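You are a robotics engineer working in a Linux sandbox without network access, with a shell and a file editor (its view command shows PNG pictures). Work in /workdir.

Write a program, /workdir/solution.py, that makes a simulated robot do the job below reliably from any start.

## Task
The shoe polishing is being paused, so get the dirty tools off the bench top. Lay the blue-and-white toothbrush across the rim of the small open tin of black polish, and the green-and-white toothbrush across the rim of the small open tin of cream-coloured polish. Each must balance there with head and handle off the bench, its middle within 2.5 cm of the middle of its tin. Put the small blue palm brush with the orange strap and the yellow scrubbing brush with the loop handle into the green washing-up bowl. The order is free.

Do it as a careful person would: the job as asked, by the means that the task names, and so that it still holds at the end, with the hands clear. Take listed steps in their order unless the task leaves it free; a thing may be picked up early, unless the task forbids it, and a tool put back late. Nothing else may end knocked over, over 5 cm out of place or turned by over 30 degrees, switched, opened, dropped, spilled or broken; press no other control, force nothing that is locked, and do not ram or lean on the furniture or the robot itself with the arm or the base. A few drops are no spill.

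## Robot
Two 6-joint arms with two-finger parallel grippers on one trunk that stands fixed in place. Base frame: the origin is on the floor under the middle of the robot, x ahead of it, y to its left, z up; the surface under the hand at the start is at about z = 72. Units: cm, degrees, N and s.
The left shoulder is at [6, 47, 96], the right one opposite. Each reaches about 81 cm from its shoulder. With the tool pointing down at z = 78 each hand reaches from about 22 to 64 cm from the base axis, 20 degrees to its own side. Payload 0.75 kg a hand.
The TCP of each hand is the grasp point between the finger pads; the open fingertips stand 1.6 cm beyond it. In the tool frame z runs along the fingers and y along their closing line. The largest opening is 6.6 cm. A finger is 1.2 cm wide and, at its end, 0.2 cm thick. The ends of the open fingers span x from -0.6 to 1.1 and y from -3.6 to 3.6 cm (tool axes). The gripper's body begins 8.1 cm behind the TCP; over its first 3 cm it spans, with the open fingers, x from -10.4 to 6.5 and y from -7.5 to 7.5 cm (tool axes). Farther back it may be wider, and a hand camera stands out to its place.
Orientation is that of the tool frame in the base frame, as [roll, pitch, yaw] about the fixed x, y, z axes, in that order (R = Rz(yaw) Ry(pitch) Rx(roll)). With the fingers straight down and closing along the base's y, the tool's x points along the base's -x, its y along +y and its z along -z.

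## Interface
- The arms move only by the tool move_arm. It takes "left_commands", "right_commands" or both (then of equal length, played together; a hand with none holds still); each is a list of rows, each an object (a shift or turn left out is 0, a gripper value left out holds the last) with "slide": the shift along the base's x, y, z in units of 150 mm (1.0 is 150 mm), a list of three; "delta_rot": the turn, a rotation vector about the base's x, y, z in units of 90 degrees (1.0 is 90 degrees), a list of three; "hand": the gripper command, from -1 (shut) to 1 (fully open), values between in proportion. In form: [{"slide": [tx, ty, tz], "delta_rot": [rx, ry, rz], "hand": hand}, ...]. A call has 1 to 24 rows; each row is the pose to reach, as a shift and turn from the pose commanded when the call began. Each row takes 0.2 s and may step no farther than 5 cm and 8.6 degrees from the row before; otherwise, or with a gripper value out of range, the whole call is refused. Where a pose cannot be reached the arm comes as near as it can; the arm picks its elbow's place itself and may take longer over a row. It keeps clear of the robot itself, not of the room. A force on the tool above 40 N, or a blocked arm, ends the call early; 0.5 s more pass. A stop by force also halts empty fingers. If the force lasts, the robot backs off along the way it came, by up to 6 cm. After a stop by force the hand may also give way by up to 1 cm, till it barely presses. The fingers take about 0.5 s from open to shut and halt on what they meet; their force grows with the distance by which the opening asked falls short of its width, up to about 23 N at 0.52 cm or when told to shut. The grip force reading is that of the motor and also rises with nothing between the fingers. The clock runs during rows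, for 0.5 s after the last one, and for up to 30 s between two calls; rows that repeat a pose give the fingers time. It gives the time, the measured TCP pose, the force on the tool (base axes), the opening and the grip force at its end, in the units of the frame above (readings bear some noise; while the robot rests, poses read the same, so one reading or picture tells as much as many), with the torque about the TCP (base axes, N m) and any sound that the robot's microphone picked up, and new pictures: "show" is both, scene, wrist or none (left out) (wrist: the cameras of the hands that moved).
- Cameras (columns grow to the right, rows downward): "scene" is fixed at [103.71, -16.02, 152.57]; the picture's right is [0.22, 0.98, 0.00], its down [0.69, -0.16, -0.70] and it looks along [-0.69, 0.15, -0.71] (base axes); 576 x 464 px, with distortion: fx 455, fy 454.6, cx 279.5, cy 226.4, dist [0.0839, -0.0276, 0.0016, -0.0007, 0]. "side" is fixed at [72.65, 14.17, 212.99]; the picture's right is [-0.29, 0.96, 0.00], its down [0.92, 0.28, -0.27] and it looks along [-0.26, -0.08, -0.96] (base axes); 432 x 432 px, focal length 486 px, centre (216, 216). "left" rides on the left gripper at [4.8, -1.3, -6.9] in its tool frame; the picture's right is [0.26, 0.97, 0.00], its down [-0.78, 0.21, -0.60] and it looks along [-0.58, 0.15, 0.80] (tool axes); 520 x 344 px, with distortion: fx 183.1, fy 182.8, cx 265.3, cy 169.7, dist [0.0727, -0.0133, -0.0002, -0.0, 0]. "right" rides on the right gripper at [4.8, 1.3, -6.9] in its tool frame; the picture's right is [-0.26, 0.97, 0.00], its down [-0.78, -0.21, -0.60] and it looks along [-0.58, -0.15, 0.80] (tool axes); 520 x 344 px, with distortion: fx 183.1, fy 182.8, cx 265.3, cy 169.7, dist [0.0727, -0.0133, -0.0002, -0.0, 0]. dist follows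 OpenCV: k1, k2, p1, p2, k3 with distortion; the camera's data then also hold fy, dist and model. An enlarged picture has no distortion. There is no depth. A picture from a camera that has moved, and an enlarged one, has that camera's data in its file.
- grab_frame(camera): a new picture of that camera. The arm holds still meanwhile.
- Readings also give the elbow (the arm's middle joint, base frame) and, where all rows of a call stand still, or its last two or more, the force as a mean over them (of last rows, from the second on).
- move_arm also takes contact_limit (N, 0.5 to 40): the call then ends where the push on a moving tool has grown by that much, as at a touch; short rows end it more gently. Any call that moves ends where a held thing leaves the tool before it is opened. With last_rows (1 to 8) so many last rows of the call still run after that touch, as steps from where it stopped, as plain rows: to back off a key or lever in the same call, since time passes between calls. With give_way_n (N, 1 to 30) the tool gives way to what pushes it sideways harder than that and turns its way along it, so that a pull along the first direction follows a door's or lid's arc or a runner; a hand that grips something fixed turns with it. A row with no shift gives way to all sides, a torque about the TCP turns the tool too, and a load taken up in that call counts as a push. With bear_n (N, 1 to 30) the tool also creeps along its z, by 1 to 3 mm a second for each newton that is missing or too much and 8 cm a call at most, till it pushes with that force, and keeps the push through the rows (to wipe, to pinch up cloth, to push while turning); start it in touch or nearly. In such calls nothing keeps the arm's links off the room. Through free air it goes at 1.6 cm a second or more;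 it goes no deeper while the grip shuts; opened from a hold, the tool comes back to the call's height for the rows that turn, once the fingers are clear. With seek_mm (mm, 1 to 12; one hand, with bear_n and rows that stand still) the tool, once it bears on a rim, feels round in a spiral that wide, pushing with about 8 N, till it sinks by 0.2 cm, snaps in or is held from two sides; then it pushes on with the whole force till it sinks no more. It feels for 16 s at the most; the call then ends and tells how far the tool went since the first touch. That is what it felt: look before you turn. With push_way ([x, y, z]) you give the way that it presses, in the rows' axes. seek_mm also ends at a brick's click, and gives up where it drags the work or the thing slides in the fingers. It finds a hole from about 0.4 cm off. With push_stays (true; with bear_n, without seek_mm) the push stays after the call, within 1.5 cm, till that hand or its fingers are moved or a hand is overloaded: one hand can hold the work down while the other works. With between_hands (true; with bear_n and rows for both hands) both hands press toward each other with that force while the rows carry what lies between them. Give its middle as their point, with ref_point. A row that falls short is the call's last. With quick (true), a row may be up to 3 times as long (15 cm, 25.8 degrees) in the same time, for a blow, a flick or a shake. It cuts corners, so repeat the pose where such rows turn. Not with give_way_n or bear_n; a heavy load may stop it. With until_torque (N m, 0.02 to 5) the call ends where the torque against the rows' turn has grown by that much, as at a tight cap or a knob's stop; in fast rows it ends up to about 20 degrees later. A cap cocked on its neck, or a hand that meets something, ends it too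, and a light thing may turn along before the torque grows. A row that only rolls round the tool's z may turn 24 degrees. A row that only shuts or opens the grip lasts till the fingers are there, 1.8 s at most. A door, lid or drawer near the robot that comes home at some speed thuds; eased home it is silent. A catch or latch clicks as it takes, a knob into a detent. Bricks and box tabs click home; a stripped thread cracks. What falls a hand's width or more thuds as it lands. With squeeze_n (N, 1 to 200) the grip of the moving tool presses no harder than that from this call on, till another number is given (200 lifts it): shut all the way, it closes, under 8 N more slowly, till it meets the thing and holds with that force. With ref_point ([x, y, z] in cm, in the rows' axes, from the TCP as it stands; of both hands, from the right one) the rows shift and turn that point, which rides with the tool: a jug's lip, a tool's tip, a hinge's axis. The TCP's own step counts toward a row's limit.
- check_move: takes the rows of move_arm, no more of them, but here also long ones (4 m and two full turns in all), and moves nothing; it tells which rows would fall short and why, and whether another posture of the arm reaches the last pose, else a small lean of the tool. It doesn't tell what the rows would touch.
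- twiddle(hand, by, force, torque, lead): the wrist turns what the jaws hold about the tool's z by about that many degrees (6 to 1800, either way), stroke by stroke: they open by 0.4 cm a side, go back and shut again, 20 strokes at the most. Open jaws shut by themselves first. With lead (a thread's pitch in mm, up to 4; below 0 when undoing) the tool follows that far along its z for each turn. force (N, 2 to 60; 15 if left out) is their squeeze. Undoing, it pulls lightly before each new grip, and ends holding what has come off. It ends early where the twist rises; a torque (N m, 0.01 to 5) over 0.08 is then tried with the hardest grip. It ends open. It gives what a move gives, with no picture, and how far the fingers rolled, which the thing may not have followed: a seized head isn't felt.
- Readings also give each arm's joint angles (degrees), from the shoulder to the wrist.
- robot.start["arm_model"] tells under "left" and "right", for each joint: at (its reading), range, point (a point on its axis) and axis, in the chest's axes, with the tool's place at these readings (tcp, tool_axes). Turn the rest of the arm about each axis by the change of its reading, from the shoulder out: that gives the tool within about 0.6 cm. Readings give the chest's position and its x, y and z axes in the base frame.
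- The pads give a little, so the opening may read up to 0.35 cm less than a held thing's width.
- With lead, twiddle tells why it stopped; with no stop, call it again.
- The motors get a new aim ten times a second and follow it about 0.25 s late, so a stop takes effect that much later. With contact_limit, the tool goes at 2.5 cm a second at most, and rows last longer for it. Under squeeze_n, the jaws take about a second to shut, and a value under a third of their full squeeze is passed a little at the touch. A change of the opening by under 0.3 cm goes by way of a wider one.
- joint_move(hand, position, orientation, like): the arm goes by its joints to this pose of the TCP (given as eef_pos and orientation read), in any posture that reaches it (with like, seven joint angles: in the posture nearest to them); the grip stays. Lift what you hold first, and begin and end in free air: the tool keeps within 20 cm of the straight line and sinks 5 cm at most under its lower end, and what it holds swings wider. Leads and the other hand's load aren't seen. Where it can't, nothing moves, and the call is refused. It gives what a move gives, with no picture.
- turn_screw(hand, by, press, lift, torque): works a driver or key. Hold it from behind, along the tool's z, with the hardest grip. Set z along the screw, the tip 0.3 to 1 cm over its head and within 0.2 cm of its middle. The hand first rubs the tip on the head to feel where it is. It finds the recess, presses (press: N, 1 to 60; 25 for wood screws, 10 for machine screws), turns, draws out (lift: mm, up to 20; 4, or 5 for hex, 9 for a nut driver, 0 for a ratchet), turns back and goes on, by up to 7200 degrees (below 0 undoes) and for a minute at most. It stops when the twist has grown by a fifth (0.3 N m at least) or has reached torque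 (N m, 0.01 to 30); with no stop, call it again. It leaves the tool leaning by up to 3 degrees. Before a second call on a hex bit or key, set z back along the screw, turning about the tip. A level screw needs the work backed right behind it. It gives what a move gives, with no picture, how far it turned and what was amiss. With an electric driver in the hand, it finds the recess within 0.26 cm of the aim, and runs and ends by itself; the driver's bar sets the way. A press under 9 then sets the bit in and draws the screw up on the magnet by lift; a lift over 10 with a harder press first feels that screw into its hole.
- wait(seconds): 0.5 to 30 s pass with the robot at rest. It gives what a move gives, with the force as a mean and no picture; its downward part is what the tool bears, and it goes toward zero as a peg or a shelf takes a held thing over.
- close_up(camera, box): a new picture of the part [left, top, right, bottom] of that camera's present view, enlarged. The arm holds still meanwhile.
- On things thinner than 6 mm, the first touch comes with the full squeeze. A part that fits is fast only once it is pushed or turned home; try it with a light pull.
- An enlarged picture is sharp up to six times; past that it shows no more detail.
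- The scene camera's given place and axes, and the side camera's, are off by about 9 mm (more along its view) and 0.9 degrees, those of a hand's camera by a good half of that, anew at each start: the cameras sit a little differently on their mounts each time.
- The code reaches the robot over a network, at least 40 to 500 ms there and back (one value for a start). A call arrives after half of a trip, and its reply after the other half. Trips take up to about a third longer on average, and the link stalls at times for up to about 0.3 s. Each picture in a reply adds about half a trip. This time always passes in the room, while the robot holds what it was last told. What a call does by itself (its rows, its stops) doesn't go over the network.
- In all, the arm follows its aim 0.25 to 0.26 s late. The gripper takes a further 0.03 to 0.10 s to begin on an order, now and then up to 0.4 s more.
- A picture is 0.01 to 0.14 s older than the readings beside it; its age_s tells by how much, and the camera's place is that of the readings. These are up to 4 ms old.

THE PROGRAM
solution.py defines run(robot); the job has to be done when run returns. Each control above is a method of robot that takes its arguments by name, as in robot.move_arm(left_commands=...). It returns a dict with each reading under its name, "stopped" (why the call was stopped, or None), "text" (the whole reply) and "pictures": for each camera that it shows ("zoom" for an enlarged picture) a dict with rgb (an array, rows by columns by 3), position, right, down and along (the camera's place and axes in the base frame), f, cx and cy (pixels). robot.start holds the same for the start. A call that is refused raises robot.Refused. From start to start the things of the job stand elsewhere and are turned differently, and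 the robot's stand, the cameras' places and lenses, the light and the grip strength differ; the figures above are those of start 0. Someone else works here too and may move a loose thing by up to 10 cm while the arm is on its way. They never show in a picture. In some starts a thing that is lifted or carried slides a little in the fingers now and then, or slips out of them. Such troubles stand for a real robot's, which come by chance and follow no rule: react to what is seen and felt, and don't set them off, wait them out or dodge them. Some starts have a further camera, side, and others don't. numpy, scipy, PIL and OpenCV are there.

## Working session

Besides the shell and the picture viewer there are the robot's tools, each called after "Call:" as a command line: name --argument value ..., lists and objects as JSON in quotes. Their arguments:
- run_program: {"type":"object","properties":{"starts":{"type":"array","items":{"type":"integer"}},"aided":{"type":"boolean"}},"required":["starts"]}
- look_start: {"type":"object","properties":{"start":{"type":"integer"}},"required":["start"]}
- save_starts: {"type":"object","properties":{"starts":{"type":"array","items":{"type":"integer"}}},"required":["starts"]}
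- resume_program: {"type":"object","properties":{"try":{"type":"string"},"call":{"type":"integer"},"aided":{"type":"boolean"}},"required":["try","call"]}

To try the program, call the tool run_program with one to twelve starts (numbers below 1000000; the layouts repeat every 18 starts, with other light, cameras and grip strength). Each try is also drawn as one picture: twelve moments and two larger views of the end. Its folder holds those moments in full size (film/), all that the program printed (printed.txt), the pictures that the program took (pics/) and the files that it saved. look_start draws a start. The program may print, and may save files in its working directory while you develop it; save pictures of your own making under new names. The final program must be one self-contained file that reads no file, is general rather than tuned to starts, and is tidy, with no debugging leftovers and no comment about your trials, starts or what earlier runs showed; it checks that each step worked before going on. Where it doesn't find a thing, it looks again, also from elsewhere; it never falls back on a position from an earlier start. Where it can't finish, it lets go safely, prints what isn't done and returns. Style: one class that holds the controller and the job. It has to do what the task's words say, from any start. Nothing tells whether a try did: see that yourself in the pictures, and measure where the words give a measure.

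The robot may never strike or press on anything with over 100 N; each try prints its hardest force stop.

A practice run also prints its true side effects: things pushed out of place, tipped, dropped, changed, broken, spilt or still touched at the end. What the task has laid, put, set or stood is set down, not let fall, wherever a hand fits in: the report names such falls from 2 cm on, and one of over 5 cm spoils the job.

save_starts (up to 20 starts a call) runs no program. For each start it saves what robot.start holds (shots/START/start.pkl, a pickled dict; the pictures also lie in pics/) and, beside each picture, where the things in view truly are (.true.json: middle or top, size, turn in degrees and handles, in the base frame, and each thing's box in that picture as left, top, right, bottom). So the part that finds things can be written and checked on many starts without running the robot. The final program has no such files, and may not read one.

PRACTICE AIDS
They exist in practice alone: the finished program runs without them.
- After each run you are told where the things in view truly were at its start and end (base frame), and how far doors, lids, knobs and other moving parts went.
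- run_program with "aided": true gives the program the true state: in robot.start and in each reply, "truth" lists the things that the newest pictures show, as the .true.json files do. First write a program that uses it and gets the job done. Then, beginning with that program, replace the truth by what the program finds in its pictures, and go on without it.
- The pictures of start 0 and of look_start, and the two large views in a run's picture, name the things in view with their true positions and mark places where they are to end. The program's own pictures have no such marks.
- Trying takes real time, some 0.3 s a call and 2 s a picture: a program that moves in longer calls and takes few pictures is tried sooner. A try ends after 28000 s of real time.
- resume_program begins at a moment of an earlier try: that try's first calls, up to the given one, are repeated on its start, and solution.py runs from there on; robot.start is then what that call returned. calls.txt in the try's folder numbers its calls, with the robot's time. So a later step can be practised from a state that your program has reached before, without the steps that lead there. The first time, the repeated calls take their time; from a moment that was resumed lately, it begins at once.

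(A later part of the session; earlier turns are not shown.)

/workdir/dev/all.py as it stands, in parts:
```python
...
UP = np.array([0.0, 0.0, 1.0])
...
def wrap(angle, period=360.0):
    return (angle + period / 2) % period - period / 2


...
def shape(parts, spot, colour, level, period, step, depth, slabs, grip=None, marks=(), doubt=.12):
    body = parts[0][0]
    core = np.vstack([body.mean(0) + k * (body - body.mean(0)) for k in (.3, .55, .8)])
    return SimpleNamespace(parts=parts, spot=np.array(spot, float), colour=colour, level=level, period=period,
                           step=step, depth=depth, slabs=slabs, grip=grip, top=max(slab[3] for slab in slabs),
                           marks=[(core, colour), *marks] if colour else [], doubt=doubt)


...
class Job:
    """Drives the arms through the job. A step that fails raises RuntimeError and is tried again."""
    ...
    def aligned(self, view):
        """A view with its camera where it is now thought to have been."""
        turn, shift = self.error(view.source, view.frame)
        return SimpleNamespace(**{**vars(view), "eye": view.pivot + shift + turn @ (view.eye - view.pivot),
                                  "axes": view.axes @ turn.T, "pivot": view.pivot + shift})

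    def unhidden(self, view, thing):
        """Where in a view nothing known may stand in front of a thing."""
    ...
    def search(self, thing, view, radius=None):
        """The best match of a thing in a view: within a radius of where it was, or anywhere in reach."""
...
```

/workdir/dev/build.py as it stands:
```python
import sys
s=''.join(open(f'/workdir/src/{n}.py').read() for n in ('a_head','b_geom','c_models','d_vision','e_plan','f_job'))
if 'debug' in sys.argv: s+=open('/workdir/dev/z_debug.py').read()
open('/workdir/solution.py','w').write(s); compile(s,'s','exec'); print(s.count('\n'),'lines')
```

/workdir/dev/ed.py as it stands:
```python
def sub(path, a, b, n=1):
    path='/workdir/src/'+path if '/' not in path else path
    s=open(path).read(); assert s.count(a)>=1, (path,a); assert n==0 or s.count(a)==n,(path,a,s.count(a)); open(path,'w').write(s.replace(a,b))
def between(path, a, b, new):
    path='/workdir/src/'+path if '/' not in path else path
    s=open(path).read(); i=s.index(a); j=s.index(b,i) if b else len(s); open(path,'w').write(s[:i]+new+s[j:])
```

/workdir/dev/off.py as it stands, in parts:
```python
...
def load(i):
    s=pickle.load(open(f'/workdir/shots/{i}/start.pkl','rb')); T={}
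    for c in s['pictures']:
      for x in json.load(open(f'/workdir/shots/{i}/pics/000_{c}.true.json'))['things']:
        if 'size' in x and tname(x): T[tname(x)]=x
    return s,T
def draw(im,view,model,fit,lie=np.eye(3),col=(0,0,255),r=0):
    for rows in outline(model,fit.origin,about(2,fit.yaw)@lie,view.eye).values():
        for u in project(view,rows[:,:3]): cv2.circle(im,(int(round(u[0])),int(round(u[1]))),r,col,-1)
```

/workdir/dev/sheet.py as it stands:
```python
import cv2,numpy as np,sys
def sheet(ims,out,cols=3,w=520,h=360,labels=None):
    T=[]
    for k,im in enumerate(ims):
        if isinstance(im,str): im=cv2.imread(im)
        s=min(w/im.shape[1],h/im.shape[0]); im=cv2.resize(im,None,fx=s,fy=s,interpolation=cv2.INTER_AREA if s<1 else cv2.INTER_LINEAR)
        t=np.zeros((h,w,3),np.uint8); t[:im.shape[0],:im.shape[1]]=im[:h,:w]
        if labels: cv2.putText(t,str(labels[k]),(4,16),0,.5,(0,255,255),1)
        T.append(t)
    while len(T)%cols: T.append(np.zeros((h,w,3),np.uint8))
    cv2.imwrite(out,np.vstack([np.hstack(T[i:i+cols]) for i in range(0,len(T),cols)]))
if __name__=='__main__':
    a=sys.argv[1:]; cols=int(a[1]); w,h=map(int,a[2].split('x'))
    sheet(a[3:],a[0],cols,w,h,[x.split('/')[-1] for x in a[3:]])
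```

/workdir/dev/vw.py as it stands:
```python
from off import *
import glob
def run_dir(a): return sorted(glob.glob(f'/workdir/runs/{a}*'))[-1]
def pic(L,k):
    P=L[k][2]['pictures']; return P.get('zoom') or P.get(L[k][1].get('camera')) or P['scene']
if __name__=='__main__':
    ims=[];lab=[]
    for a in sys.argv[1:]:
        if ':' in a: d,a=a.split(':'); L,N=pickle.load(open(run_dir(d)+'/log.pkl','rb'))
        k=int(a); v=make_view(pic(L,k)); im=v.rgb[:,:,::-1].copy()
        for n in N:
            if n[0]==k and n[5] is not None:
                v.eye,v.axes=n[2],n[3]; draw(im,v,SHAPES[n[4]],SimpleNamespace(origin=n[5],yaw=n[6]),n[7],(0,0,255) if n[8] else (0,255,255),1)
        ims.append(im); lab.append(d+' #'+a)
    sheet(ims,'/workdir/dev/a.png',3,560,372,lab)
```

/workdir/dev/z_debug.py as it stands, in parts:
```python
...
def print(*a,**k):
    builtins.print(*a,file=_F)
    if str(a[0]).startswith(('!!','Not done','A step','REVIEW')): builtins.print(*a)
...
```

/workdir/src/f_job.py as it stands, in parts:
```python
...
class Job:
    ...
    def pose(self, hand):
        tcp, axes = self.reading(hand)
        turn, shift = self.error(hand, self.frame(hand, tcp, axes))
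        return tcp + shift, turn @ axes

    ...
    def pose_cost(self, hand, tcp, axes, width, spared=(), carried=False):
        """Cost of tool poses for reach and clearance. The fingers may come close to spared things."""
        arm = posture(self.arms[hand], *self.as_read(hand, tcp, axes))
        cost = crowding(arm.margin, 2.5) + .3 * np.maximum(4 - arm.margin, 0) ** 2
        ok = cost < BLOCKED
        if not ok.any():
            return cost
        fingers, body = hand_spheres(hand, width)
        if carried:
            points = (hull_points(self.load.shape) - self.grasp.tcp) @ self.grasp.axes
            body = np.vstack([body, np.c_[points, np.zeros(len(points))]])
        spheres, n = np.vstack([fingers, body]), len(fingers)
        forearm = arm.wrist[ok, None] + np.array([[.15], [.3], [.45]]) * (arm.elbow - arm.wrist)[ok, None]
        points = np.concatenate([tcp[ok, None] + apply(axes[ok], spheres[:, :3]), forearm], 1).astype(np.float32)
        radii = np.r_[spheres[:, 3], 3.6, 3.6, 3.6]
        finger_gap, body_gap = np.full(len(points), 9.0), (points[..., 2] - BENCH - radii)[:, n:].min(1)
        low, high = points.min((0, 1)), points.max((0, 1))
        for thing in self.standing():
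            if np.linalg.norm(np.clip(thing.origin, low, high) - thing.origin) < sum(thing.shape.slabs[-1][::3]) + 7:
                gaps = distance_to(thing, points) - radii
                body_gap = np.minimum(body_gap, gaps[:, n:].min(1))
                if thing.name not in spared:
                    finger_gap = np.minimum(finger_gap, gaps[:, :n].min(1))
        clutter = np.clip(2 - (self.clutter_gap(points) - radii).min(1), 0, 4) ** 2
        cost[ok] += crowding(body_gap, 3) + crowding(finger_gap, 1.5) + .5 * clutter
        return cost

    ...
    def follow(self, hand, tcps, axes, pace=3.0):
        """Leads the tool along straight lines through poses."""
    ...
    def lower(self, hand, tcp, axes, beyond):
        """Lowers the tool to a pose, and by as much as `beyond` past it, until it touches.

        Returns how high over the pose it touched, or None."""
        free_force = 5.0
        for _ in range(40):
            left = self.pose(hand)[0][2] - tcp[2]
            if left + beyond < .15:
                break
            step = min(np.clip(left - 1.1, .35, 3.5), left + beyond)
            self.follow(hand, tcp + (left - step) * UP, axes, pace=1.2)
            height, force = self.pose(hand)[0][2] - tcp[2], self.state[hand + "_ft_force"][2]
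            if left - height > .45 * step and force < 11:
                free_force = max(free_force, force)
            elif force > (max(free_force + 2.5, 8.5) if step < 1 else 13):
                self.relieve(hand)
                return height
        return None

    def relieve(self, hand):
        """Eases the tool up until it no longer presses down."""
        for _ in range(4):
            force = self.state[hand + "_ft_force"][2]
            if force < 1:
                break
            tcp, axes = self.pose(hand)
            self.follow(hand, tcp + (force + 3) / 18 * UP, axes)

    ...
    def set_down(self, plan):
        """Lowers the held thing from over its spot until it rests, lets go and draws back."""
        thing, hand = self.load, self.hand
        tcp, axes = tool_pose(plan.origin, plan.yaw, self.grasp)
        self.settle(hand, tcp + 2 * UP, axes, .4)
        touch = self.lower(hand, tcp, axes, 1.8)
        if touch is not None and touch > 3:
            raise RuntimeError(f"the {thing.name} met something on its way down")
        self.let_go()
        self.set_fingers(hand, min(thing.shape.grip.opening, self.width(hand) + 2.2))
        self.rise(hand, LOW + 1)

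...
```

```bash
cd /workdir/dev; export OMP_NUM_THREADS=1; python3 - <<'E'
from ed import *
sub('f_job.py',"touch = self.lower(hand, tcp, axes, 1.8)","touch = self.lower(hand, tcp, axes, .9 if thing.shape.top < 2 else .4)")
sub('f_job.py',"""            if force < 1:
                break
            tcp, axes = self.pose(hand)
            self.follow(hand, tcp + (force + 3) / 18 * UP, axes)""","""            if force < -1:
                break
            tcp, axes = self.pose(hand)
            self.follow(hand, tcp + (force + 5) / 17 * UP, axes)""")
sub('f_job.py',"                self.relieve(hand)\n                return height\n        return None","                self.relieve(hand)\n                return height\n        if self.state[hand + \"_ft_force\"][2] > 8.5:\n            self.relieve(hand)\n        return None")
sub('f_job.py',"np.c_[points, np.zeros(len(points))]","np.c_[points, np.full(len(points), 1.0)]")
E
cd ..; python3 dev/build.py debug; cd dev; python3 vw.py 007_start9:44 007_start8:37 007_start10:106
```

```text
1336 lines
```

View /workdir/dev/a.png

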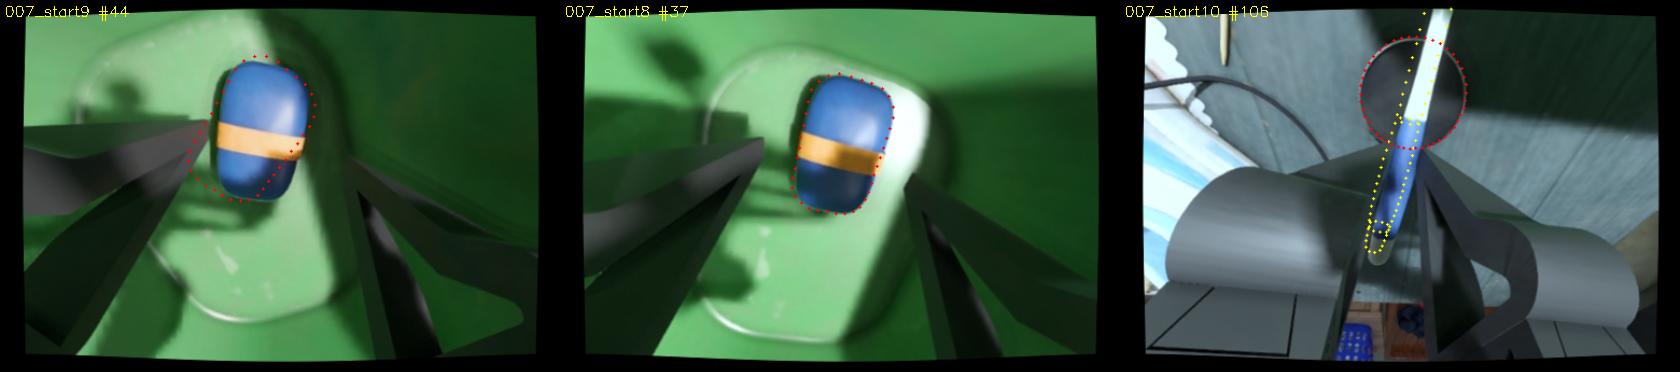

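Call:
run_program --starts '[13,14,15,16,17,18,19,20,21,22]' --aided true

```text
start 13: the program ran to its end; ended at 473 s after 495 calls; force stops 0; side effects: none; picture: runs/008_start13/film.png
truly, at the start (base frame, cm): toothbrush middle [46.6, 43.5, 72.8], turned -90.0 degrees; tin of black polish middle [56.8, 36.9, 73.0], turned -128.0 degrees; toothbrush middle [45.7, -28.7, 72.8], turned -90.0 degrees; tin of clear polish middle [60.9, -22.1, 73.0], turned 171.0 degrees; blue palm brush middle [31.1, 29.6, 73.4], turned 81.0 degrees; washing up bowl middle [43.1, 3.2, 79.5], turned -15.0 degrees; scrubbing brush middle [33.6, -33.8, 76.2], turned 137.0 degrees; shoe cleaner spray trigger middle [61.0, -43.1, 90.0], turned to -0.0 degrees (shut 0.0, open 20.0)
truly, at the end (base frame, cm): toothbrush middle [55.8, 36.3, 74.8], turned -100.0 degrees; tin of black polish middle [56.4, 37.0, 73.0], turned -128.0 degrees; toothbrush middle [43.5, -21.2, 72.8], turned -121.0 degrees; tin of clear polish middle [60.9, -22.1, 73.0], turned 171.0 degrees; blue palm brush middle [44.8, 0.8, 73.8], turned 105.0 degrees; washing up bowl middle [43.0, 3.1, 79.5], turned -15.0 degrees; scrubbing brush middle [37.3, 3.7, 76.6], turned 75.0 degrees; shoe cleaner spray trigger middle [61.0, -43.1, 90.0], turned to -0.0 degrees (shut 0.0, open 20.0); shoe cleaner spray middle [62.0, -46.0, 83.2], turned -70.0 degrees
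truly, parts that move: shoe cleaner spray trigger turns from 0 (shut) to 20 (open) degrees: -0 at the start, -0 to -0 on the way, -0 at the end
!! #148 find RuntimeError the cream tin can't be seen
!! #159 find RuntimeError the cream tin can't be seen
!! #170 find RuntimeError the cream tin can't be seen
!! #181 find RuntimeError the cream tin can't be seen
!! #192 find RuntimeError the cream tin can't be seen
!! #203 find RuntimeError the cream tin can't be seen
!! #214 find RuntimeError the cream tin can't be seen
!! #225 find RuntimeError the cream tin can't be seen
REVIEW ['green toothbrush']
!! #272 find RuntimeError the cream tin can't be seen
!! #283 find RuntimeError the cream tin can't be seen
!! #294 find RuntimeError the cream tin can't be seen
!! #305 find RuntimeError the cream tin can't be seen
!! #316 find RuntimeError the cream tin can't be seen
!! #327 find RuntimeError the cream tin can't be seen
!! #338 find RuntimeError the cream tin can't be seen
!! #349 find RuntimeError the cream tin can't be seen
REVIEW ['green toothbrush']
!! #396 find RuntimeError the cream tin can't be seen
!! #407 find RuntimeError the cream tin can't be seen
!! #418 find RuntimeError the cream tin can't be seen
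!! #429 find RuntimeError the cream tin can't be seen
!! #440 find RuntimeError the cream tin can't be seen
!! #451 find RuntimeError the cream tin can't be seen
!! #462 find RuntimeError the cream tin can't be seen
!! #473 find RuntimeError the cream tin can't be seen
REVIEW ['green toothbrush']
Not done: the green toothbrush isn't at the cream tin (the cream tin can't be seen).

start 14: the program ran to its end; ended at 489 s after 363 calls; force stops 0; side effects: none; picture: runs/008_start14/film.png
truly, at the start (base frame, cm): toothbrush middle [46.7, 35.2, 72.8], turned -90.0 degrees; tin of black polish middle [54.5, 40.7, 73.0], turned 146.0 degrees; toothbrush middle [51.3, -30.9, 72.8], turned -90.0 degrees; tin of clear polish middle [65.8, -20.4, 73.0], turned -128.0 degrees; blue palm brush middle [34.4, 24.4, 73.4], turned 102.0 degrees; washing up bowl middle [39.7, -1.0, 79.5], turned -178.0 degrees; scrubbing brush middle [38.8, -31.9, 76.2], turned -50.0 degrees
truly, at the end (base frame, cm): toothbrush middle [54.3, 40.5, 74.8], turned -80.0 degrees; tin of black polish middle [54.6, 40.7, 73.0], turned 145.0 degrees; toothbrush middle [62.8, -22.6, 74.8], turned 19.0 degrees; tin of clear polish middle [62.1, -21.9, 73.0], turned -131.0 degrees; blue palm brush middle [31.3, 2.9, 73.8], turned -42.0 degrees; washing up bowl middle [39.6, -0.9, 79.5], turned -178.0 degrees; scrubbing brush middle [37.8, -2.1, 76.6], turned -135.0 degrees; shoe cleaner spray trigger middle [61.0, -48.1, 90.0], turned to -0.0 degrees (shut 0.0, open 20.0); shoe cleaner spray middle [62.0, -51.0, 83.2], turned -70.0 degrees
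truly, parts that move: shoe cleaner spray trigger turns from 0 (shut) to 20 (open) degrees: -0 at the start, -0 to -0 on the way, -0 at the end
!! #9 pick LookupError palm brush
!! #16 pick LookupError palm brush
!! #21 pick LookupError palm brush
!! #26 pick LookupError palm brush
!! #31 pick LookupError palm brush
!! #36 pick LookupError palm brush
!! #41 pick LookupError palm brush
!! #46 pick LookupError palm brush
!! #52 pick LookupError scrubbing brush
!! #294 find RuntimeError the cream tin can't be seen
REVIEW ['palm brush']
REVIEW []

start 15: the program ran to its end; ended at 226 s after 150 calls; force stops 0; side effects: none; picture: runs/008_start15/film.png
truly, at the start (base frame, cm): toothbrush middle [46.2, 42.6, 72.8], turned -90.0 degrees; tin of black polish middle [53.9, 34.8, 73.0], turned -11.0 degrees; toothbrush middle [45.4, -43.3, 72.8], turned -90.0 degrees; tin of clear polish middle [57.8, -25.5, 73.0], turned 95.0 degrees; blue palm brush middle [38.1, 37.6, 73.4], turned -153.0 degrees; washing up bowl middle [34.5, 3.2, 79.5], turned 96.0 degrees; scrubbing brush middle [29.9, -32.5, 76.2], turned 129.0 degrees; bamboo lacing stick middle [62.0, 17.5, 72.2], turned 65.0 degrees
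truly, at the end (base frame, cm): toothbrush middle [53.3, 34.2, 74.8], turned -100.0 degrees; tin of black polish middle [53.5, 34.9, 73.0], turned -11.0 degrees; toothbrush middle [58.7, -25.5, 74.8], turned -2.0 degrees; tin of clear polish middle [57.7, -25.6, 73.0], turned 95.0 degrees; blue palm brush middle [33.1, 7.7, 73.8], turned -143.0 degrees; washing up bowl middle [34.5, 3.2, 79.5], turned 96.0 degrees; scrubbing brush middle [34.2, -2.0, 76.6], turned -131.0 degrees; shoe cleaner spray trigger middle [55.9, -48.1, 90.0], turned to -0.0 degrees (shut 0.0, open 20.0); shoe cleaner spray middle [57.0, -51.0, 83.2], turned -70.0 degrees; sponge middle [60.0, -40.0, 73.6]
truly, parts that move: shoe cleaner spray trigger turns from 0 (shut) to 20 (open) degrees: -0 at the start, -0 to -0 on the way, -0 at the end
REVIEW []

start 16: the program ran to its end; ended at 206 s after 145 calls; force stops 0; side effects: none; picture: runs/008_start16/film.png
truly, at the start (base frame, cm): toothbrush middle [38.2, 37.9, 72.8], turned -90.0 degrees; tin of black polish middle [52.3, 29.6, 73.0], turned 1.0 degrees; toothbrush middle [41.8, -44.4, 72.8], turned -90.0 degrees; tin of clear polish middle [52.8, -29.5, 73.0], turned 128.0 degrees; blue palm brush middle [27.5, 24.6, 73.4], turned 10.0 degrees; washing up bowl middle [35.0, 0.8, 79.5], turned -94.0 degrees; scrubbing brush middle [32.2, -24.0, 76.2], turned -161.0 degrees
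truly, at the end (base frame, cm): toothbrush middle [51.7, 28.8, 74.8], turned -100.0 degrees; tin of black polish middle [52.4, 29.6, 73.0], turned 2.0 degrees; toothbrush middle [52.2, -29.9, 74.8], turned -130.0 degrees; tin of clear polish middle [52.8, -29.5, 73.0], turned 129.0 degrees; blue palm brush middle [30.3, 7.9, 73.8], turned -65.0 degrees; washing up bowl middle [34.8, 0.9, 79.5], turned -93.0 degrees; scrubbing brush middle [34.2, -2.6, 76.6], turned -137.0 degrees; shoe cleaner spray trigger middle [55.9, -48.1, 90.0], turned to -0.0 degrees (shut 0.0, open 20.0); shoe cleaner spray middle [57.0, -51.0, 83.2], turned -70.0 degrees; sponge middle [60.0, -40.0, 73.6]
truly, parts that move: shoe cleaner spray trigger turns from 0 (shut) to 20 (open) degrees: -0 at the start, -0 to -0 on the way, -0 at the end
REVIEW []

start 17: the program ran to its end; ended at 233 s after 147 calls; force stops 0; side effects: none; picture: runs/008_start17/film.png
truly, at the start (base frame, cm): toothbrush middle [36.3, 36.2, 72.8], turned -90.0 degrees; tin of black polish middle [52.7, 44.6, 73.0], turned -166.0 degrees; toothbrush middle [45.5, -35.9, 72.8], turned -90.0 degrees; tin of clear polish middle [60.6, -17.3, 73.0], turned 156.0 degrees; blue palm brush middle [30.4, 27.8, 73.4], turned 103.0 degrees; washing up bowl middle [37.0, 5.8, 79.5], turned 174.0 degrees; scrubbing brush middle [30.7, -32.3, 76.2], turned 46.0 degrees
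truly, at the end (base frame, cm): toothbrush middle [52.0, 44.6, 74.8], turned -71.0 degrees; tin of black polish middle [52.9, 44.6, 73.0], turned -166.0 degrees; toothbrush middle [61.2, -16.9, 74.8], turned 0.0 degrees; tin of clear polish middle [60.8, -17.1, 73.0], turned 155.0 degrees; blue palm brush middle [30.5, 9.5, 73.8], turned 24.0 degrees; washing up bowl middle [37.0, 5.8, 79.5], turned 174.0 degrees; scrubbing brush middle [40.1, 6.0, 76.6], turned -155.0 degrees; shoe cleaner spray trigger middle [56.0, -43.1, 90.0], turned to -0.0 degrees (shut 0.0, open 20.0); shoe cleaner spray middle [57.0, -46.0, 83.2], turned -70.0 degrees; sponge middle [60.0, -35.0, 73.6]
truly, parts that move: shoe cleaner spray trigger turns from 0 (shut) to 20 (open) degrees: -0 at the start, -0 to -0 on the way, -0 at the end
REVIEW []

start 18: the program ran to its end; ended at 232 s after 151 calls; force stops 0; side effects: none; picture: runs/008_start18/film.png
truly, at the start (base frame, cm): toothbrush middle [41.6, 25.9, 72.8], turned -90.0 degrees; tin of black polish middle [48.0, 38.3, 73.0], turned 102.0 degrees; toothbrush middle [42.9, -40.1, 72.8], turned -90.0 degrees; tin of clear polish middle [54.3, -29.2, 73.0], turned -44.0 degrees; blue palm brush middle [34.0, 40.1, 73.4], turned -28.0 degrees; washing up bowl middle [38.8, -3.0, 79.5], turned 175.0 degrees; scrubbing brush middle [32.7, -33.6, 76.2], turned -47.0 degrees; shoe cleaner spray trigger middle [56.0, -48.1, 90.0], turned to -0.0 degrees (shut 0.0, open 20.0)
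truly, at the end (base frame, cm): toothbrush middle [47.5, 37.6, 74.8], turned -79.0 degrees; tin of black polish middle [48.0, 38.3, 73.0], turned 102.0 degrees; toothbrush middle [53.6, -30.0, 74.8], turned -110.0 degrees; tin of clear polish middle [54.3, -29.2, 73.0], turned -43.0 degrees; blue palm brush middle [34.0, 0.3, 73.8], turned -64.0 degrees; washing up bowl middle [38.8, -3.0, 79.5], turned 175.0 degrees; scrubbing brush middle [41.1, -3.8, 76.6], turned 54.0 degrees; shoe cleaner spray trigger middle [56.0, -48.1, 90.0], turned to -0.0 degrees (shut 0.0, open 20.0); shoe cleaner spray middle [57.0, -51.0, 83.2], turned -70.0 degrees; sponge middle [60.0, -40.0, 73.6]
truly, parts that move: shoe cleaner spray trigger turns from 0 (shut) to 20 (open) degrees: -0 at the start, -0 to -0 on the way, -0 at the end
!! #43 pick RuntimeError the scrubbing brush has moved
!! #80 pick LookupError blue toothbrush
REVIEW []

start 19: the program ran to its end; ended at 257 s after 143 calls; force stops 0; side effects: none; picture: runs/008_start19/film.png
truly, at the start (base frame, cm): toothbrush middle [42.2, 37.9, 72.8], turned -90.0 degrees; tin of black polish middle [50.3, 39.6, 73.0], turned 113.0 degrees; toothbrush middle [37.5, -31.5, 72.8], turned -90.0 degrees; tin of clear polish middle [50.1, -22.8, 73.0], turned 165.0 degrees; blue palm brush middle [30.2, 32.8, 73.4], turned 24.0 degrees; washing up bowl middle [40.0, 0.0, 79.5], turned -90.0 degrees; scrubbing brush middle [29.0, -38.4, 76.2], turned -72.0 degrees
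truly, at the end (base frame, cm): toothbrush middle [49.9, 38.8, 74.8], turned -80.0 degrees; tin of black polish middle [50.7, 39.5, 73.0], turned 113.0 degrees; toothbrush middle [49.7, -23.2, 74.8], turned -102.0 degrees; tin of clear polish middle [49.9, -22.9, 73.0], turned 166.0 degrees; blue palm brush middle [38.2, 3.8, 73.8], turned 31.0 degrees; washing up bowl middle [40.0, 0.0, 79.5], turned -90.0 degrees; scrubbing brush middle [39.9, -4.3, 76.6], turned 47.0 degrees; shoe cleaner spray trigger middle [55.9, -48.1, 90.0], turned to -0.0 degrees (shut 0.0, open 20.0); shoe cleaner spray middle [57.0, -51.0, 83.2], turned -70.0 degrees; sponge middle [60.0, -40.0, 73.6]
truly, parts that move: shoe cleaner spray trigger turns from 0 (shut) to 20 (open) degrees: -0 at the start, -0 to -0 on the way, -0 at the end
REVIEW []

start 20: the program ran to its end; ended at 248 s after 158 calls; force stops 0; side effects: none; picture: runs/008_start20/film.png
truly, at the start (base frame, cm): toothbrush middle [48.2, 28.6, 72.8], turned -90.0 degrees; tin of black polish middle [58.8, 21.6, 73.0], turned 86.0 degrees; toothbrush middle [51.5, -40.2, 72.8], turned -90.0 degrees; tin of clear polish middle [65.9, -26.3, 73.0], turned 106.0 degrees; blue palm brush middle [31.4, 27.0, 73.4], turned -176.0 degrees; washing up bowl middle [37.5, -6.1, 79.5], turned -92.0 degrees; scrubbing brush middle [34.7, -47.8, 76.2], turned -91.0 degrees; shoe cleaner spray trigger middle [61.0, -53.1, 90.0], turned to -0.0 degrees (shut 0.0, open 20.0)
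truly, at the end (base frame, cm): toothbrush middle [57.7, 21.1, 74.8], turned -81.0 degrees; tin of black polish middle [58.6, 21.6, 73.0], turned 85.0 degrees; toothbrush middle [65.9, -26.6, 74.8], turned -10.0 degrees; tin of clear polish middle [65.7, -26.4, 73.0], turned 107.0 degrees; blue palm brush middle [39.5, 0.0, 73.8], turned 117.0 degrees; washing up bowl middle [37.5, -6.1, 79.5], turned -92.0 degrees; scrubbing brush middle [37.5, -9.6, 76.6], turned -44.0 degrees; shoe cleaner spray trigger middle [61.0, -53.1, 90.0], turned to -0.0 degrees (shut 0.0, open 20.0); shoe cleaner spray middle [62.0, -56.0, 83.2], turned -70.0 degrees
truly, parts that move: shoe cleaner spray trigger turns from 0 (shut) to 20 (open) degrees: -0 at the start, -0 to -0 on the way, -0 at the end
REVIEW []

start 21: the program ran to its end; ended at 322 s after 185 calls; force stops 0; side effects: none; picture: runs/008_start21/film.png
truly, at the start (base frame, cm): toothbrush middle [41.9, 26.2, 72.8], turned -90.0 degrees; tin of black polish middle [52.9, 28.1, 73.0], turned 63.0 degrees; toothbrush middle [50.9, -38.1, 72.8], turned -90.0 degrees; tin of clear polish middle [68.1, -30.5, 73.0], turned -8.0 degrees; blue palm brush middle [33.0, 22.4, 73.4], turned 64.0 degrees; washing up bowl middle [45.0, -12.6, 79.5], turned 3.0 degrees; scrubbing brush middle [33.2, -44.3, 76.2], turned 100.0 degrees; shoe cleaner spray trigger middle [61.0, -53.1, 90.0], turned to -0.0 degrees (shut 0.0, open 20.0)
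truly, at the end (base frame, cm): toothbrush middle [52.7, 27.8, 74.8], turned -80.0 degrees; tin of black polish middle [52.9, 28.1, 73.0], turned 63.0 degrees; toothbrush middle [67.2, -30.7, 74.8], turned -151.0 degrees; tin of clear polish middle [67.9, -30.5, 73.0], turned -8.0 degrees; blue palm brush middle [50.7, -11.0, 73.8], turned 31.0 degrees; washing up bowl middle [45.0, -12.7, 79.5], turned 3.0 degrees; scrubbing brush middle [40.0, -13.8, 76.6], turned 138.0 degrees; shoe cleaner spray trigger middle [61.0, -53.1, 90.0], turned to -0.0 degrees (shut 0.0, open 20.0); shoe cleaner spray middle [62.0, -56.0, 83.2], turned -70.0 degrees
truly, parts that move: shoe cleaner spray trigger turns from 0 (shut) to 20 (open) degrees: -0 at the start, -0 to -0 on the way, -0 at the end
!! #72 pick RuntimeError the scrubbing brush has moved
REVIEW []

start 22: the program ran to its end; ended at 256 s after 150 calls; force stops 0; side effects: none; picture: runs/008_start22/film.png
truly, at the start (base frame, cm): toothbrush middle [42.8, 43.7, 72.8], turned -90.0 degrees; tin of black polish middle [49.8, 36.8, 73.0], turned 68.0 degrees; toothbrush middle [41.5, -26.6, 72.8], turned -90.0 degrees; tin of clear polish middle [52.8, -22.2, 73.0], turned -173.0 degrees; blue palm brush middle [35.1, 29.3, 73.4], turned 136.0 degrees; washing up bowl middle [41.6, 0.8, 79.5], turned -179.0 degrees; scrubbing brush middle [28.2, -22.6, 76.2], turned 133.0 degrees; shoe cleaner spray trigger middle [56.0, -43.1, 90.0], turned to -0.0 degrees (shut 0.0, open 20.0)
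truly, at the end (base frame, cm): toothbrush middle [49.4, 36.2, 74.8], turned -100.0 degrees; tin of black polish middle [50.0, 36.8, 73.0], turned 69.0 degrees; toothbrush middle [51.6, -23.1, 74.8], turned -110.0 degrees; tin of clear polish middle [52.0, -22.7, 73.0], turned -173.0 degrees; blue palm brush middle [42.7, 2.6, 73.8], turned 122.0 degrees; washing up bowl middle [41.6, 0.8, 79.5], turned -179.0 degrees; scrubbing brush middle [35.1, 0.2, 76.6], turned 120.0 degrees; shoe cleaner spray trigger middle [56.0, -43.1, 90.0], turned to -0.0 degrees (shut 0.0, open 20.0); shoe cleaner spray middle [57.0, -46.0, 83.2], turned -70.0 degrees; sponge middle [60.0, -35.0, 73.6]
truly, parts that move: shoe cleaner spray trigger turns from 0 (shut) to 20 (open) degrees: -0 at the start, -0 to -0 on the way, -0 at the end
REVIEW []
```

```bash
cd /workdir; export OMP_NUM_THREADS=1; grep -B3 -A22 -m1 "NOT SEEN.*cream" runs/008_start13/dbg.txt | cut -c1-150 | uniq; echo; grep -v "^      #" runs/008_start14/dbg.txt | cut -c1-150 | uniq | sed -n '8,22p'; grep -B2 -A5 "NOT SEEN" runs/008_start18/dbg.txt | cut -c1-150 | head -12; cd dev; python3 vw.py 008_start13:140 141 008_start14:7 9 16 52 008_start18:80
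```

```text
      #139 t208.8 r n9 d[15.53  6.13  0.  ] ->[61.28, -21.56, 82.04] F[-22.8, -9.4, 0.9] w1.22 
      #140 t209.9 r n3 d[-0.53 -0.18 -1.5 ] ->[60.71, -21.58, 80.68] F[5.2, 2.6, 2.6] w1.22 
  #141 load right at [ 60.35 -22.41  79.13] w 1.22 err [-0.15 -0.01] -1 tilt 3 z [79.0, 81.0]
  #141 NOT SEEN right cream tin (14,)
  #142 load scene at [ 60.35 -22.41  79.13] w 1.22 err [-0.15 -0.01] -1 tilt 3 z [79.0, 81.0]
  #142 NOT SEEN scene cream tin (14,)
  #143 load scene at [ 60.35 -22.41  79.13] w 1.22 err [-0.15 -0.01] -1 tilt 3 z [79.0, 81.0]
  #146 load side at [ 60.35 -22.41  79.13] w 1.22 err [-0.15  0.09] -1 tilt 3 z [79.0, 80.9]
  #148 NOT SEEN scene cream tin (None,)
  #148 NOT SEEN side cream tin (None,)
!! #148 find RuntimeError the cream tin can't be seen
      #149 t213.0 r n5 d[ 0. -0.  4.] ->[60.03, -21.85, 81.97] F[0.4, 0.2, -8.9] w1.22 
      #150 t214.2 r n3 d[0.68 0.27 2.71] ->[60.95, -21.63, 84.48] F[0.1, 0.3, -8.5] w1.22 
  spot cost 0.0 [ 60.29 -22.5   74.  ] 230
      #151 t215.6 r n4 d[-0.15 -0.11 -3.93] ->[61.03, -21.98, 81.57] F[15.1, 5.8, -2.6] w1.22 
  #152 load right at [ 60.56 -22.75  80.02] w 1.22 err [-0.14  0.05] -1 tilt 3 z [79.9, 81.8]
  #152 NOT SEEN right cream tin (14,)
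  #153 load scene at [ 60.56 -22.75  80.02] w 1.22 err [-0.14  0.05] -1 tilt 3 z [79.9, 81.8]
  #153 NOT SEEN scene cream tin (14,)
  #154 load scene at [ 60.56 -22.75  80.02] w 1.22 err [-0.14  0.05] -1 tilt 3 z [79.9, 81.8]
  #157 load side at [ 60.56 -22.75  80.02] w 1.22 err [-0.14  0.05] -1 tilt 3 z [79.9, 81.8]
  #159 NOT SEEN scene cream tin (None,)

  #4 seen right spray bottle [ 62.52 -52.92  72.  ] 116 q0.69 v1.00 c0.88  err [ 0.52 -1.92] 6 tilt 0 z [72.0, 94.5] [ 3.41  2.36  0.37 -0.08  0.11  0
PLAN palm brush left bowl cost 4.1 take 1.0 [-0.17  0.    2.15] [-0.41  0.   -0.91] [33.51 -3.91 72.5 ] 62
  #7 seen left palm brush [34.77 23.47 72.  ] 99 q0.78 v1.00 c0.62  err [ 0.3  -0.88] -2 tilt 0 z [72.0, 74.9] [-0.85 -2.72  1.7   0.02 -0.   -0.03]
  #9 NOT SEEN left palm brush (14,)
!! #9 pick LookupError palm brush
  #13 seen left palm brush [34.27 24.31 72.  ] 101 q0.82 v1.00 c0.76  err [ 0.39 -0.88] -2 tilt 0 z [72.0, 74.9] [-1.66 -3.94  2.05  0.07  0.03 -0.06]
PLAN palm brush left bowl cost 4.4 take 1.8 [-0.12  0.    2.17] [-0.53  0.   -0.85] [44.35 -4.62 72.5 ] 122
  #16 NOT SEEN left palm brush (14,)
!! #16 pick LookupError palm brush
  #18 seen left palm brush [34.7  23.72 72.  ] 102 q0.81 v1.00 c0.72  err [ 0.38 -0.8 ] -2 tilt 0 z [72.0, 74.9] [-1.34 -3.65  1.63  0.07 -0.   -0.04]
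PLAN palm brush left bowl cost 4.3 take 1.8 [-0.12  0.    2.17] [-0.53  0.   -0.85] [44.47 -4.6  72.5 ] 121
  #21 NOT SEEN left palm brush (14,)
!! #21 pick LookupError palm brush
  #23 seen left palm brush [34.53 24.1  72.  ] 102 q0.81 v1.00 c0.74  err [ 0.34 -0.7 ] -1 tilt 0 z [72.0, 74.9] [-1.39 -3.76  1.38  0.11 -0.04 -0.03]
PLAN palm brush left bowl cost 4.4 take 1.8 [-0.12  0.    2.17] [-0.53  0.   -0.85] [44.48 -4.57 72.5 ] 121
  #78 seen left blue toothbrush [41.83 25.76 72.  ] 270 q0.87 v0.93 c0.93  err [ 0.04 -0.16] -0 tilt 0 z [72.0, 73.7] [-0.84  0.59 -0.9  -0.05 -0.04 -
      #79 t135.0 l n6 d[ 0.62 -0.37 -9.04] ->[42.09, 26.76, 78.1] F[1.6, 0.0, 5.6] w3.78 
  #80 NOT SEEN left blue toothbrush (14,)
!! #80 pick LookupError blue toothbrush
      #81 t137.2 l n5 d[-0.  0.  4.] ->[41.32, 27.18, 80.29] F[0.5, 0.3, -9.5] w3.78 
      #82 t138.4 l n3 d[ 0.77 -0.42  1.81] ->[42.03, 26.69, 82.02] F[-0.8, -0.9, -9.5] w3.78 
      #83 t141.4 l n12 d[-2.05  0.08 17.98] ->[40.85, 26.4, 100.06] F[4.8, -2.3, -4.9] w3.78 
  #84 seen left blue toothbrush [36.96 30.92 72.  ] 268 q0.89 v0.95 c1.00  err [0.06 0.02] -1 tilt 11 z [71.9, 73.8] [-0.77  0.54 -0.82 -0.04 -0.03 -0
--
== #144 green toothbrush done t 226.2 cpu 17
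      #145 t230.7 r n16 d[-21.6  -16.68  25.39] ->[34.08, -44.35, 107.68] F[5.4, 2.2, -5.8] w3.48 
  #151 NOT SEEN scene bowl (14,)Traceback (most recent call last):
  File "/workdir/dev/vw.py", line 10, in <module>
    k=int(a); v=make_view(pic(L,k)); im=v.rgb[:,:,::-1].copy()
                          ~~~^^^^^
  File "/workdir/dev/vw.py", line 5, in pic
    P=L[k][2]['pictures']; return P.get('zoom') or P.get(L[k][1].get('camera')) or P['scene']
                                                                                   ~^^^^^^^^^
KeyError: 'scene'
```

```bash
cd /workdir/dev; export OMP_NUM_THREADS=1; grep "NOT SEEN\|PLAN" ../runs/008_start14/dbg.txt | cut -c1-100| uniq | sed -n '17,32p'; python3 vw.py 008_start13:141 142 008_start14:7 9 16 52 008_start18:80 008_start13:146 008_start14:13
```

```text
PLAN scrubbing brush right bowl cost 2.8 take 0.1 [-0.15  0.    7.15] [ 0.14  0.   -0.99] [35.48 -1.
  #52 NOT SEEN right scrubbing brush (14,)
PLAN scrubbing brush right bowl cost 3.3 take 0.4 [-0.9  0.   7.2] [-0.28  0.   -0.96] [34.04 -1.48 
PLAN blue toothbrush left black tin cost 0.0 take 0.0 [-1.3  0.   1.6] [ 0.  0. -1.] [54.87 39.61 74
PLAN green toothbrush right cream tin cost 2.3 take 1.0 [-1.79  0.    1.81] [ 0.41  0.   -0.91] [ 66
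  #153 NOT SEEN right cream tin (14,)
PLAN green toothbrush right cream tin cost 1.8 take 1.8 [-1.95  0.    1.81] [ 0.53  0.   -0.85] [ 66
  #193 NOT SEEN right cream tin (14,)
PLAN green toothbrush right cream tin cost 1.8 take 1.8 [-1.95  0.    1.81] [ 0.53  0.   -0.85] [ 66
  #241 NOT SEEN right cream tin (14,)
PLAN green toothbrush right cream tin cost 1.0 take 1.0 [-1.79  0.    1.81] [ 0.41  0.   -0.91] [ 64
  #287 NOT SEEN right cream tin (14,)
  #288 NOT SEEN scene cream tin (14,)
  #294 NOT SEEN scene cream tin (None,)
  #294 NOT SEEN side cream tin (None,)
  #298 NOT SEEN right cream tin (14,)
```

View /workdir/dev/a.png

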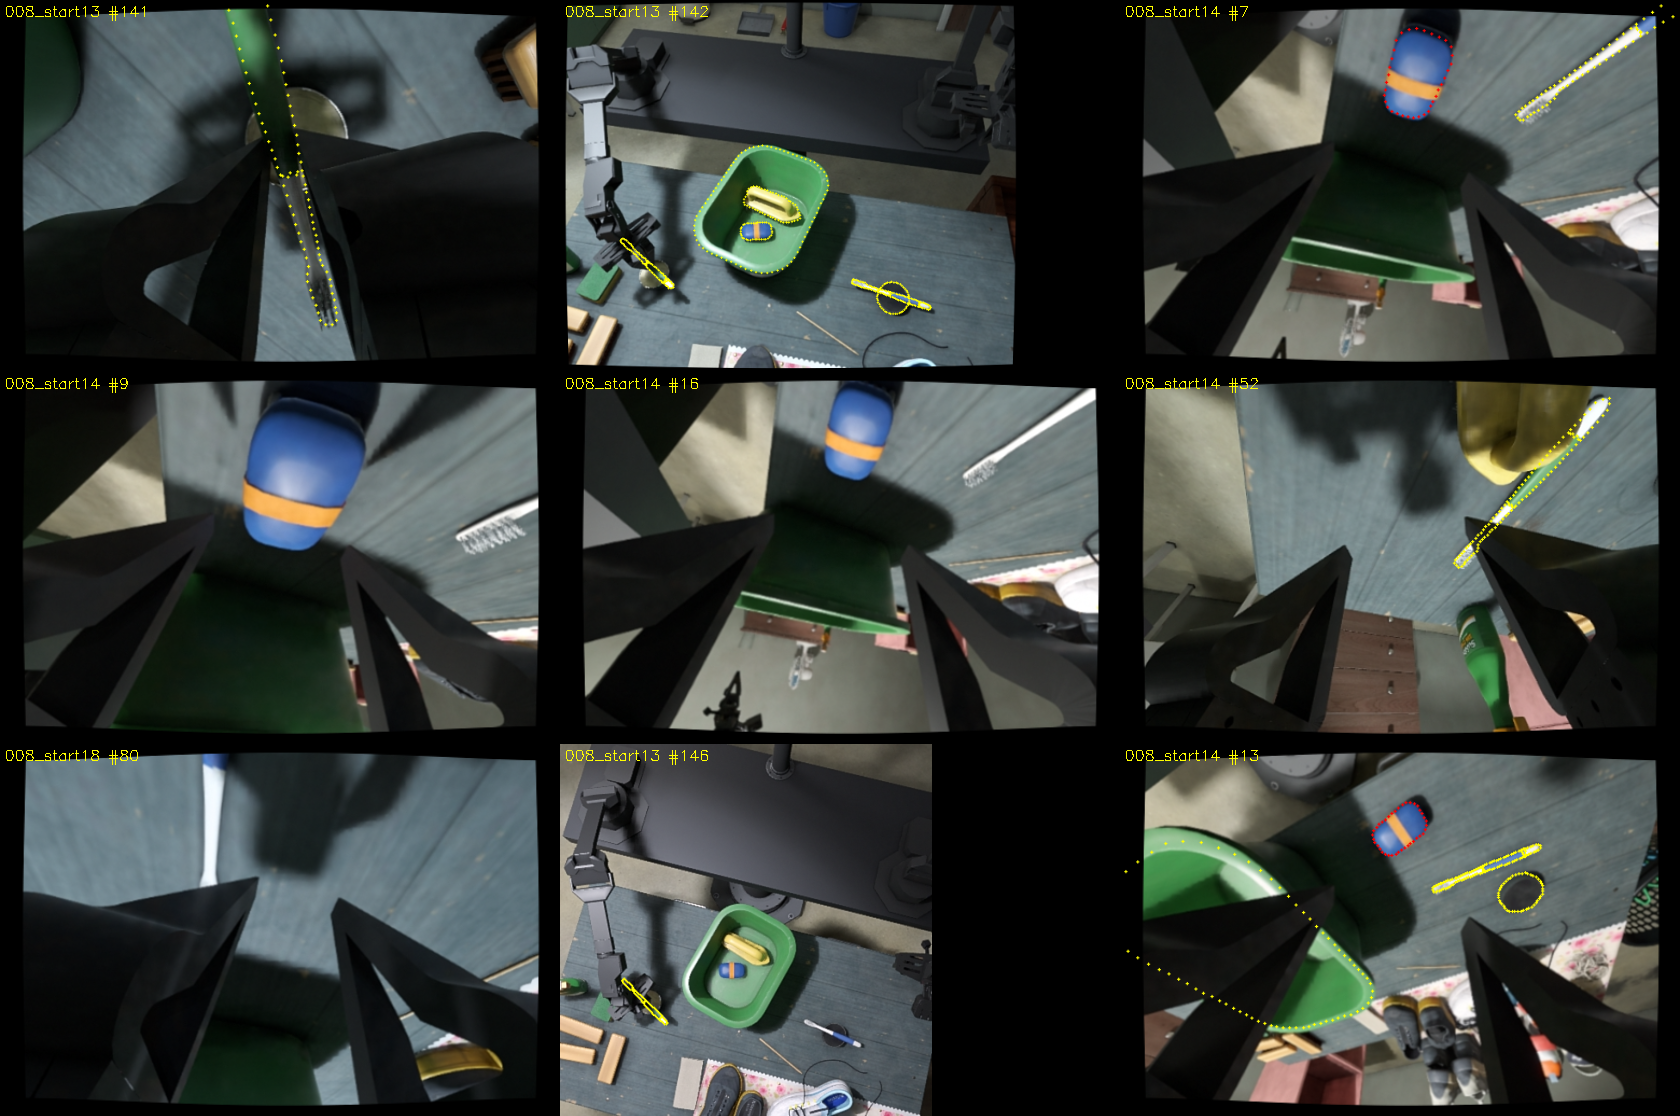

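```bash
cd /workdir/dev; export OMP_NUM_THREADS=1; cat > rp.py <<'E'
"""replay of logged searches"""
import off
from off import *
import glob,copy
def run_dir(a): return sorted(glob.glob(f'/workdir/runs/{a}*'))[-1] if not glob.glob(f'/workdir/runs/{a}') else f'/workdir/runs/{a}'
_c={}
def snaps(a):
    d=run_dir(a)
    if d not in _c: _c.clear(); _c[d]=pickle.load(open(d+'/snaps.pkl','rb')),pickle.load(open(d+'/log.pkl','rb'))[0][0][2]
    return _c[d]
def job(s,start):
    J=Job(SimpleNamespace(start=start)); J.state=s['state']
    for n,t in s['things'].items():
        for k,v in t.items(): setattr(J.things[n],k,copy.deepcopy(v))
    J.estimate,J.covariance,J.hand,J.grasp,J.white,J.mounts=s['estimate'].copy(),s['covariance'].copy(),s['hand'],s['grasp'],s['white'],s['mounts']
    J.load=s['load'] and J.things[s['load']]
    return J
ALL=[]
_cs=off.colour_share
def _share(view,classes,known,model,fit,lie,unseen):
    ALL.append(fit); return _cs(view,classes,known,model,fit,lie,unseen)
off.colour_share=_share
if __name__=='__main__':
    ims=[];lab=[]
    for a in sys.argv[1:]:
        if ':' in a: d,a=a.split(':')
        S,start=snaps(d)
        for s in [s for s in S if s['call']==int(a) and s['thing']!='spray bottle'][:1]:
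            J=job(s,start); t=J.things[s['thing']]; ALL.clear(); f=J.search(t,s['view'],s['radius']); v=J.aligned(s['view']); k=J.unhidden(v,t)
            im=v.rgb[:,:,::-1].copy(); im[k==0]=im[k==0]//2+[70,0,70]; x=s['truth'].get(t.name)
            print(d,a,t.name,'FOUND' if f else 'none',['%s %.0f q%.2f v%.2f c%.2f'%(g.origin[:2]-x['centre'][:2],wrap(g.yaw-x['yaw'],t.shape.period or 1),g.quality,g.visible,g.colour) for g in ALL])
            for g in ALL[::-1]: draw(im,v,t.shape,g,np.eye(3),(0,0,255) if g is f else (0,255,255),1)
            ims.append(im); lab.append(d+' #'+a)
    sheet(ims,'/workdir/dev/a.png',3,520,344,lab)
E
python3 rp.py 008_start13:141 142 008_start14:9 16 153 007_start9:44
```

```text
008_start13 141 cream tin none ['[-0.16  0.19] 0 q0.97 v0.28 c0.14', '[ 7.91 -1.19] 0 q0.27 v0.48 c0.01']
008_start13 142 cream tin none ['[0.03 0.26] 0 q0.91 v0.59 c0.44', '[ 2.54 -4.02] 0 q0.39 v0.70 c0.22']
008_start14 9 palm brush none ['[ 0.1 -0.9] -4 q0.77 v1.00 c0.53', '[-0.15 -0.67] -14 q0.72 v1.00 c0.49', '[-0.44 -3.44] -85 q0.53 v0.89 c0.07', '[-0.11 -2.16] 26 q0.56 v1.00 c0.18']
008_start14 16 palm brush none ['[ 1.02 -2.57] -1 q0.71 v1.00 c0.09', '[ 1.14 -2.66] -6 q0.69 v1.00 c0.03', '[ 0.95 -1.3 ] 6 q0.75 v0.93 c0.48', '[-0.05 -1.51] -30 q0.56 v0.94 c0.42']
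008_start14 153 cream tin none ['[0.37 1.33] 0 q0.92 v0.59 c0.26', '[0.37 1.34] 0 q0.92 v0.59 c0.26']
007_start9 44 palm brush FOUND ['[0.66 0.47] -4 q0.88 v0.99 c0.49', '[0.48 0.22] 9 q0.76 v1.00 c0.46', '[0.88 1.12] -27 q0.71 v0.84 c0.56', '[ 0.14 -0.59] -45 q0.60 v0.97 c0.34']
```

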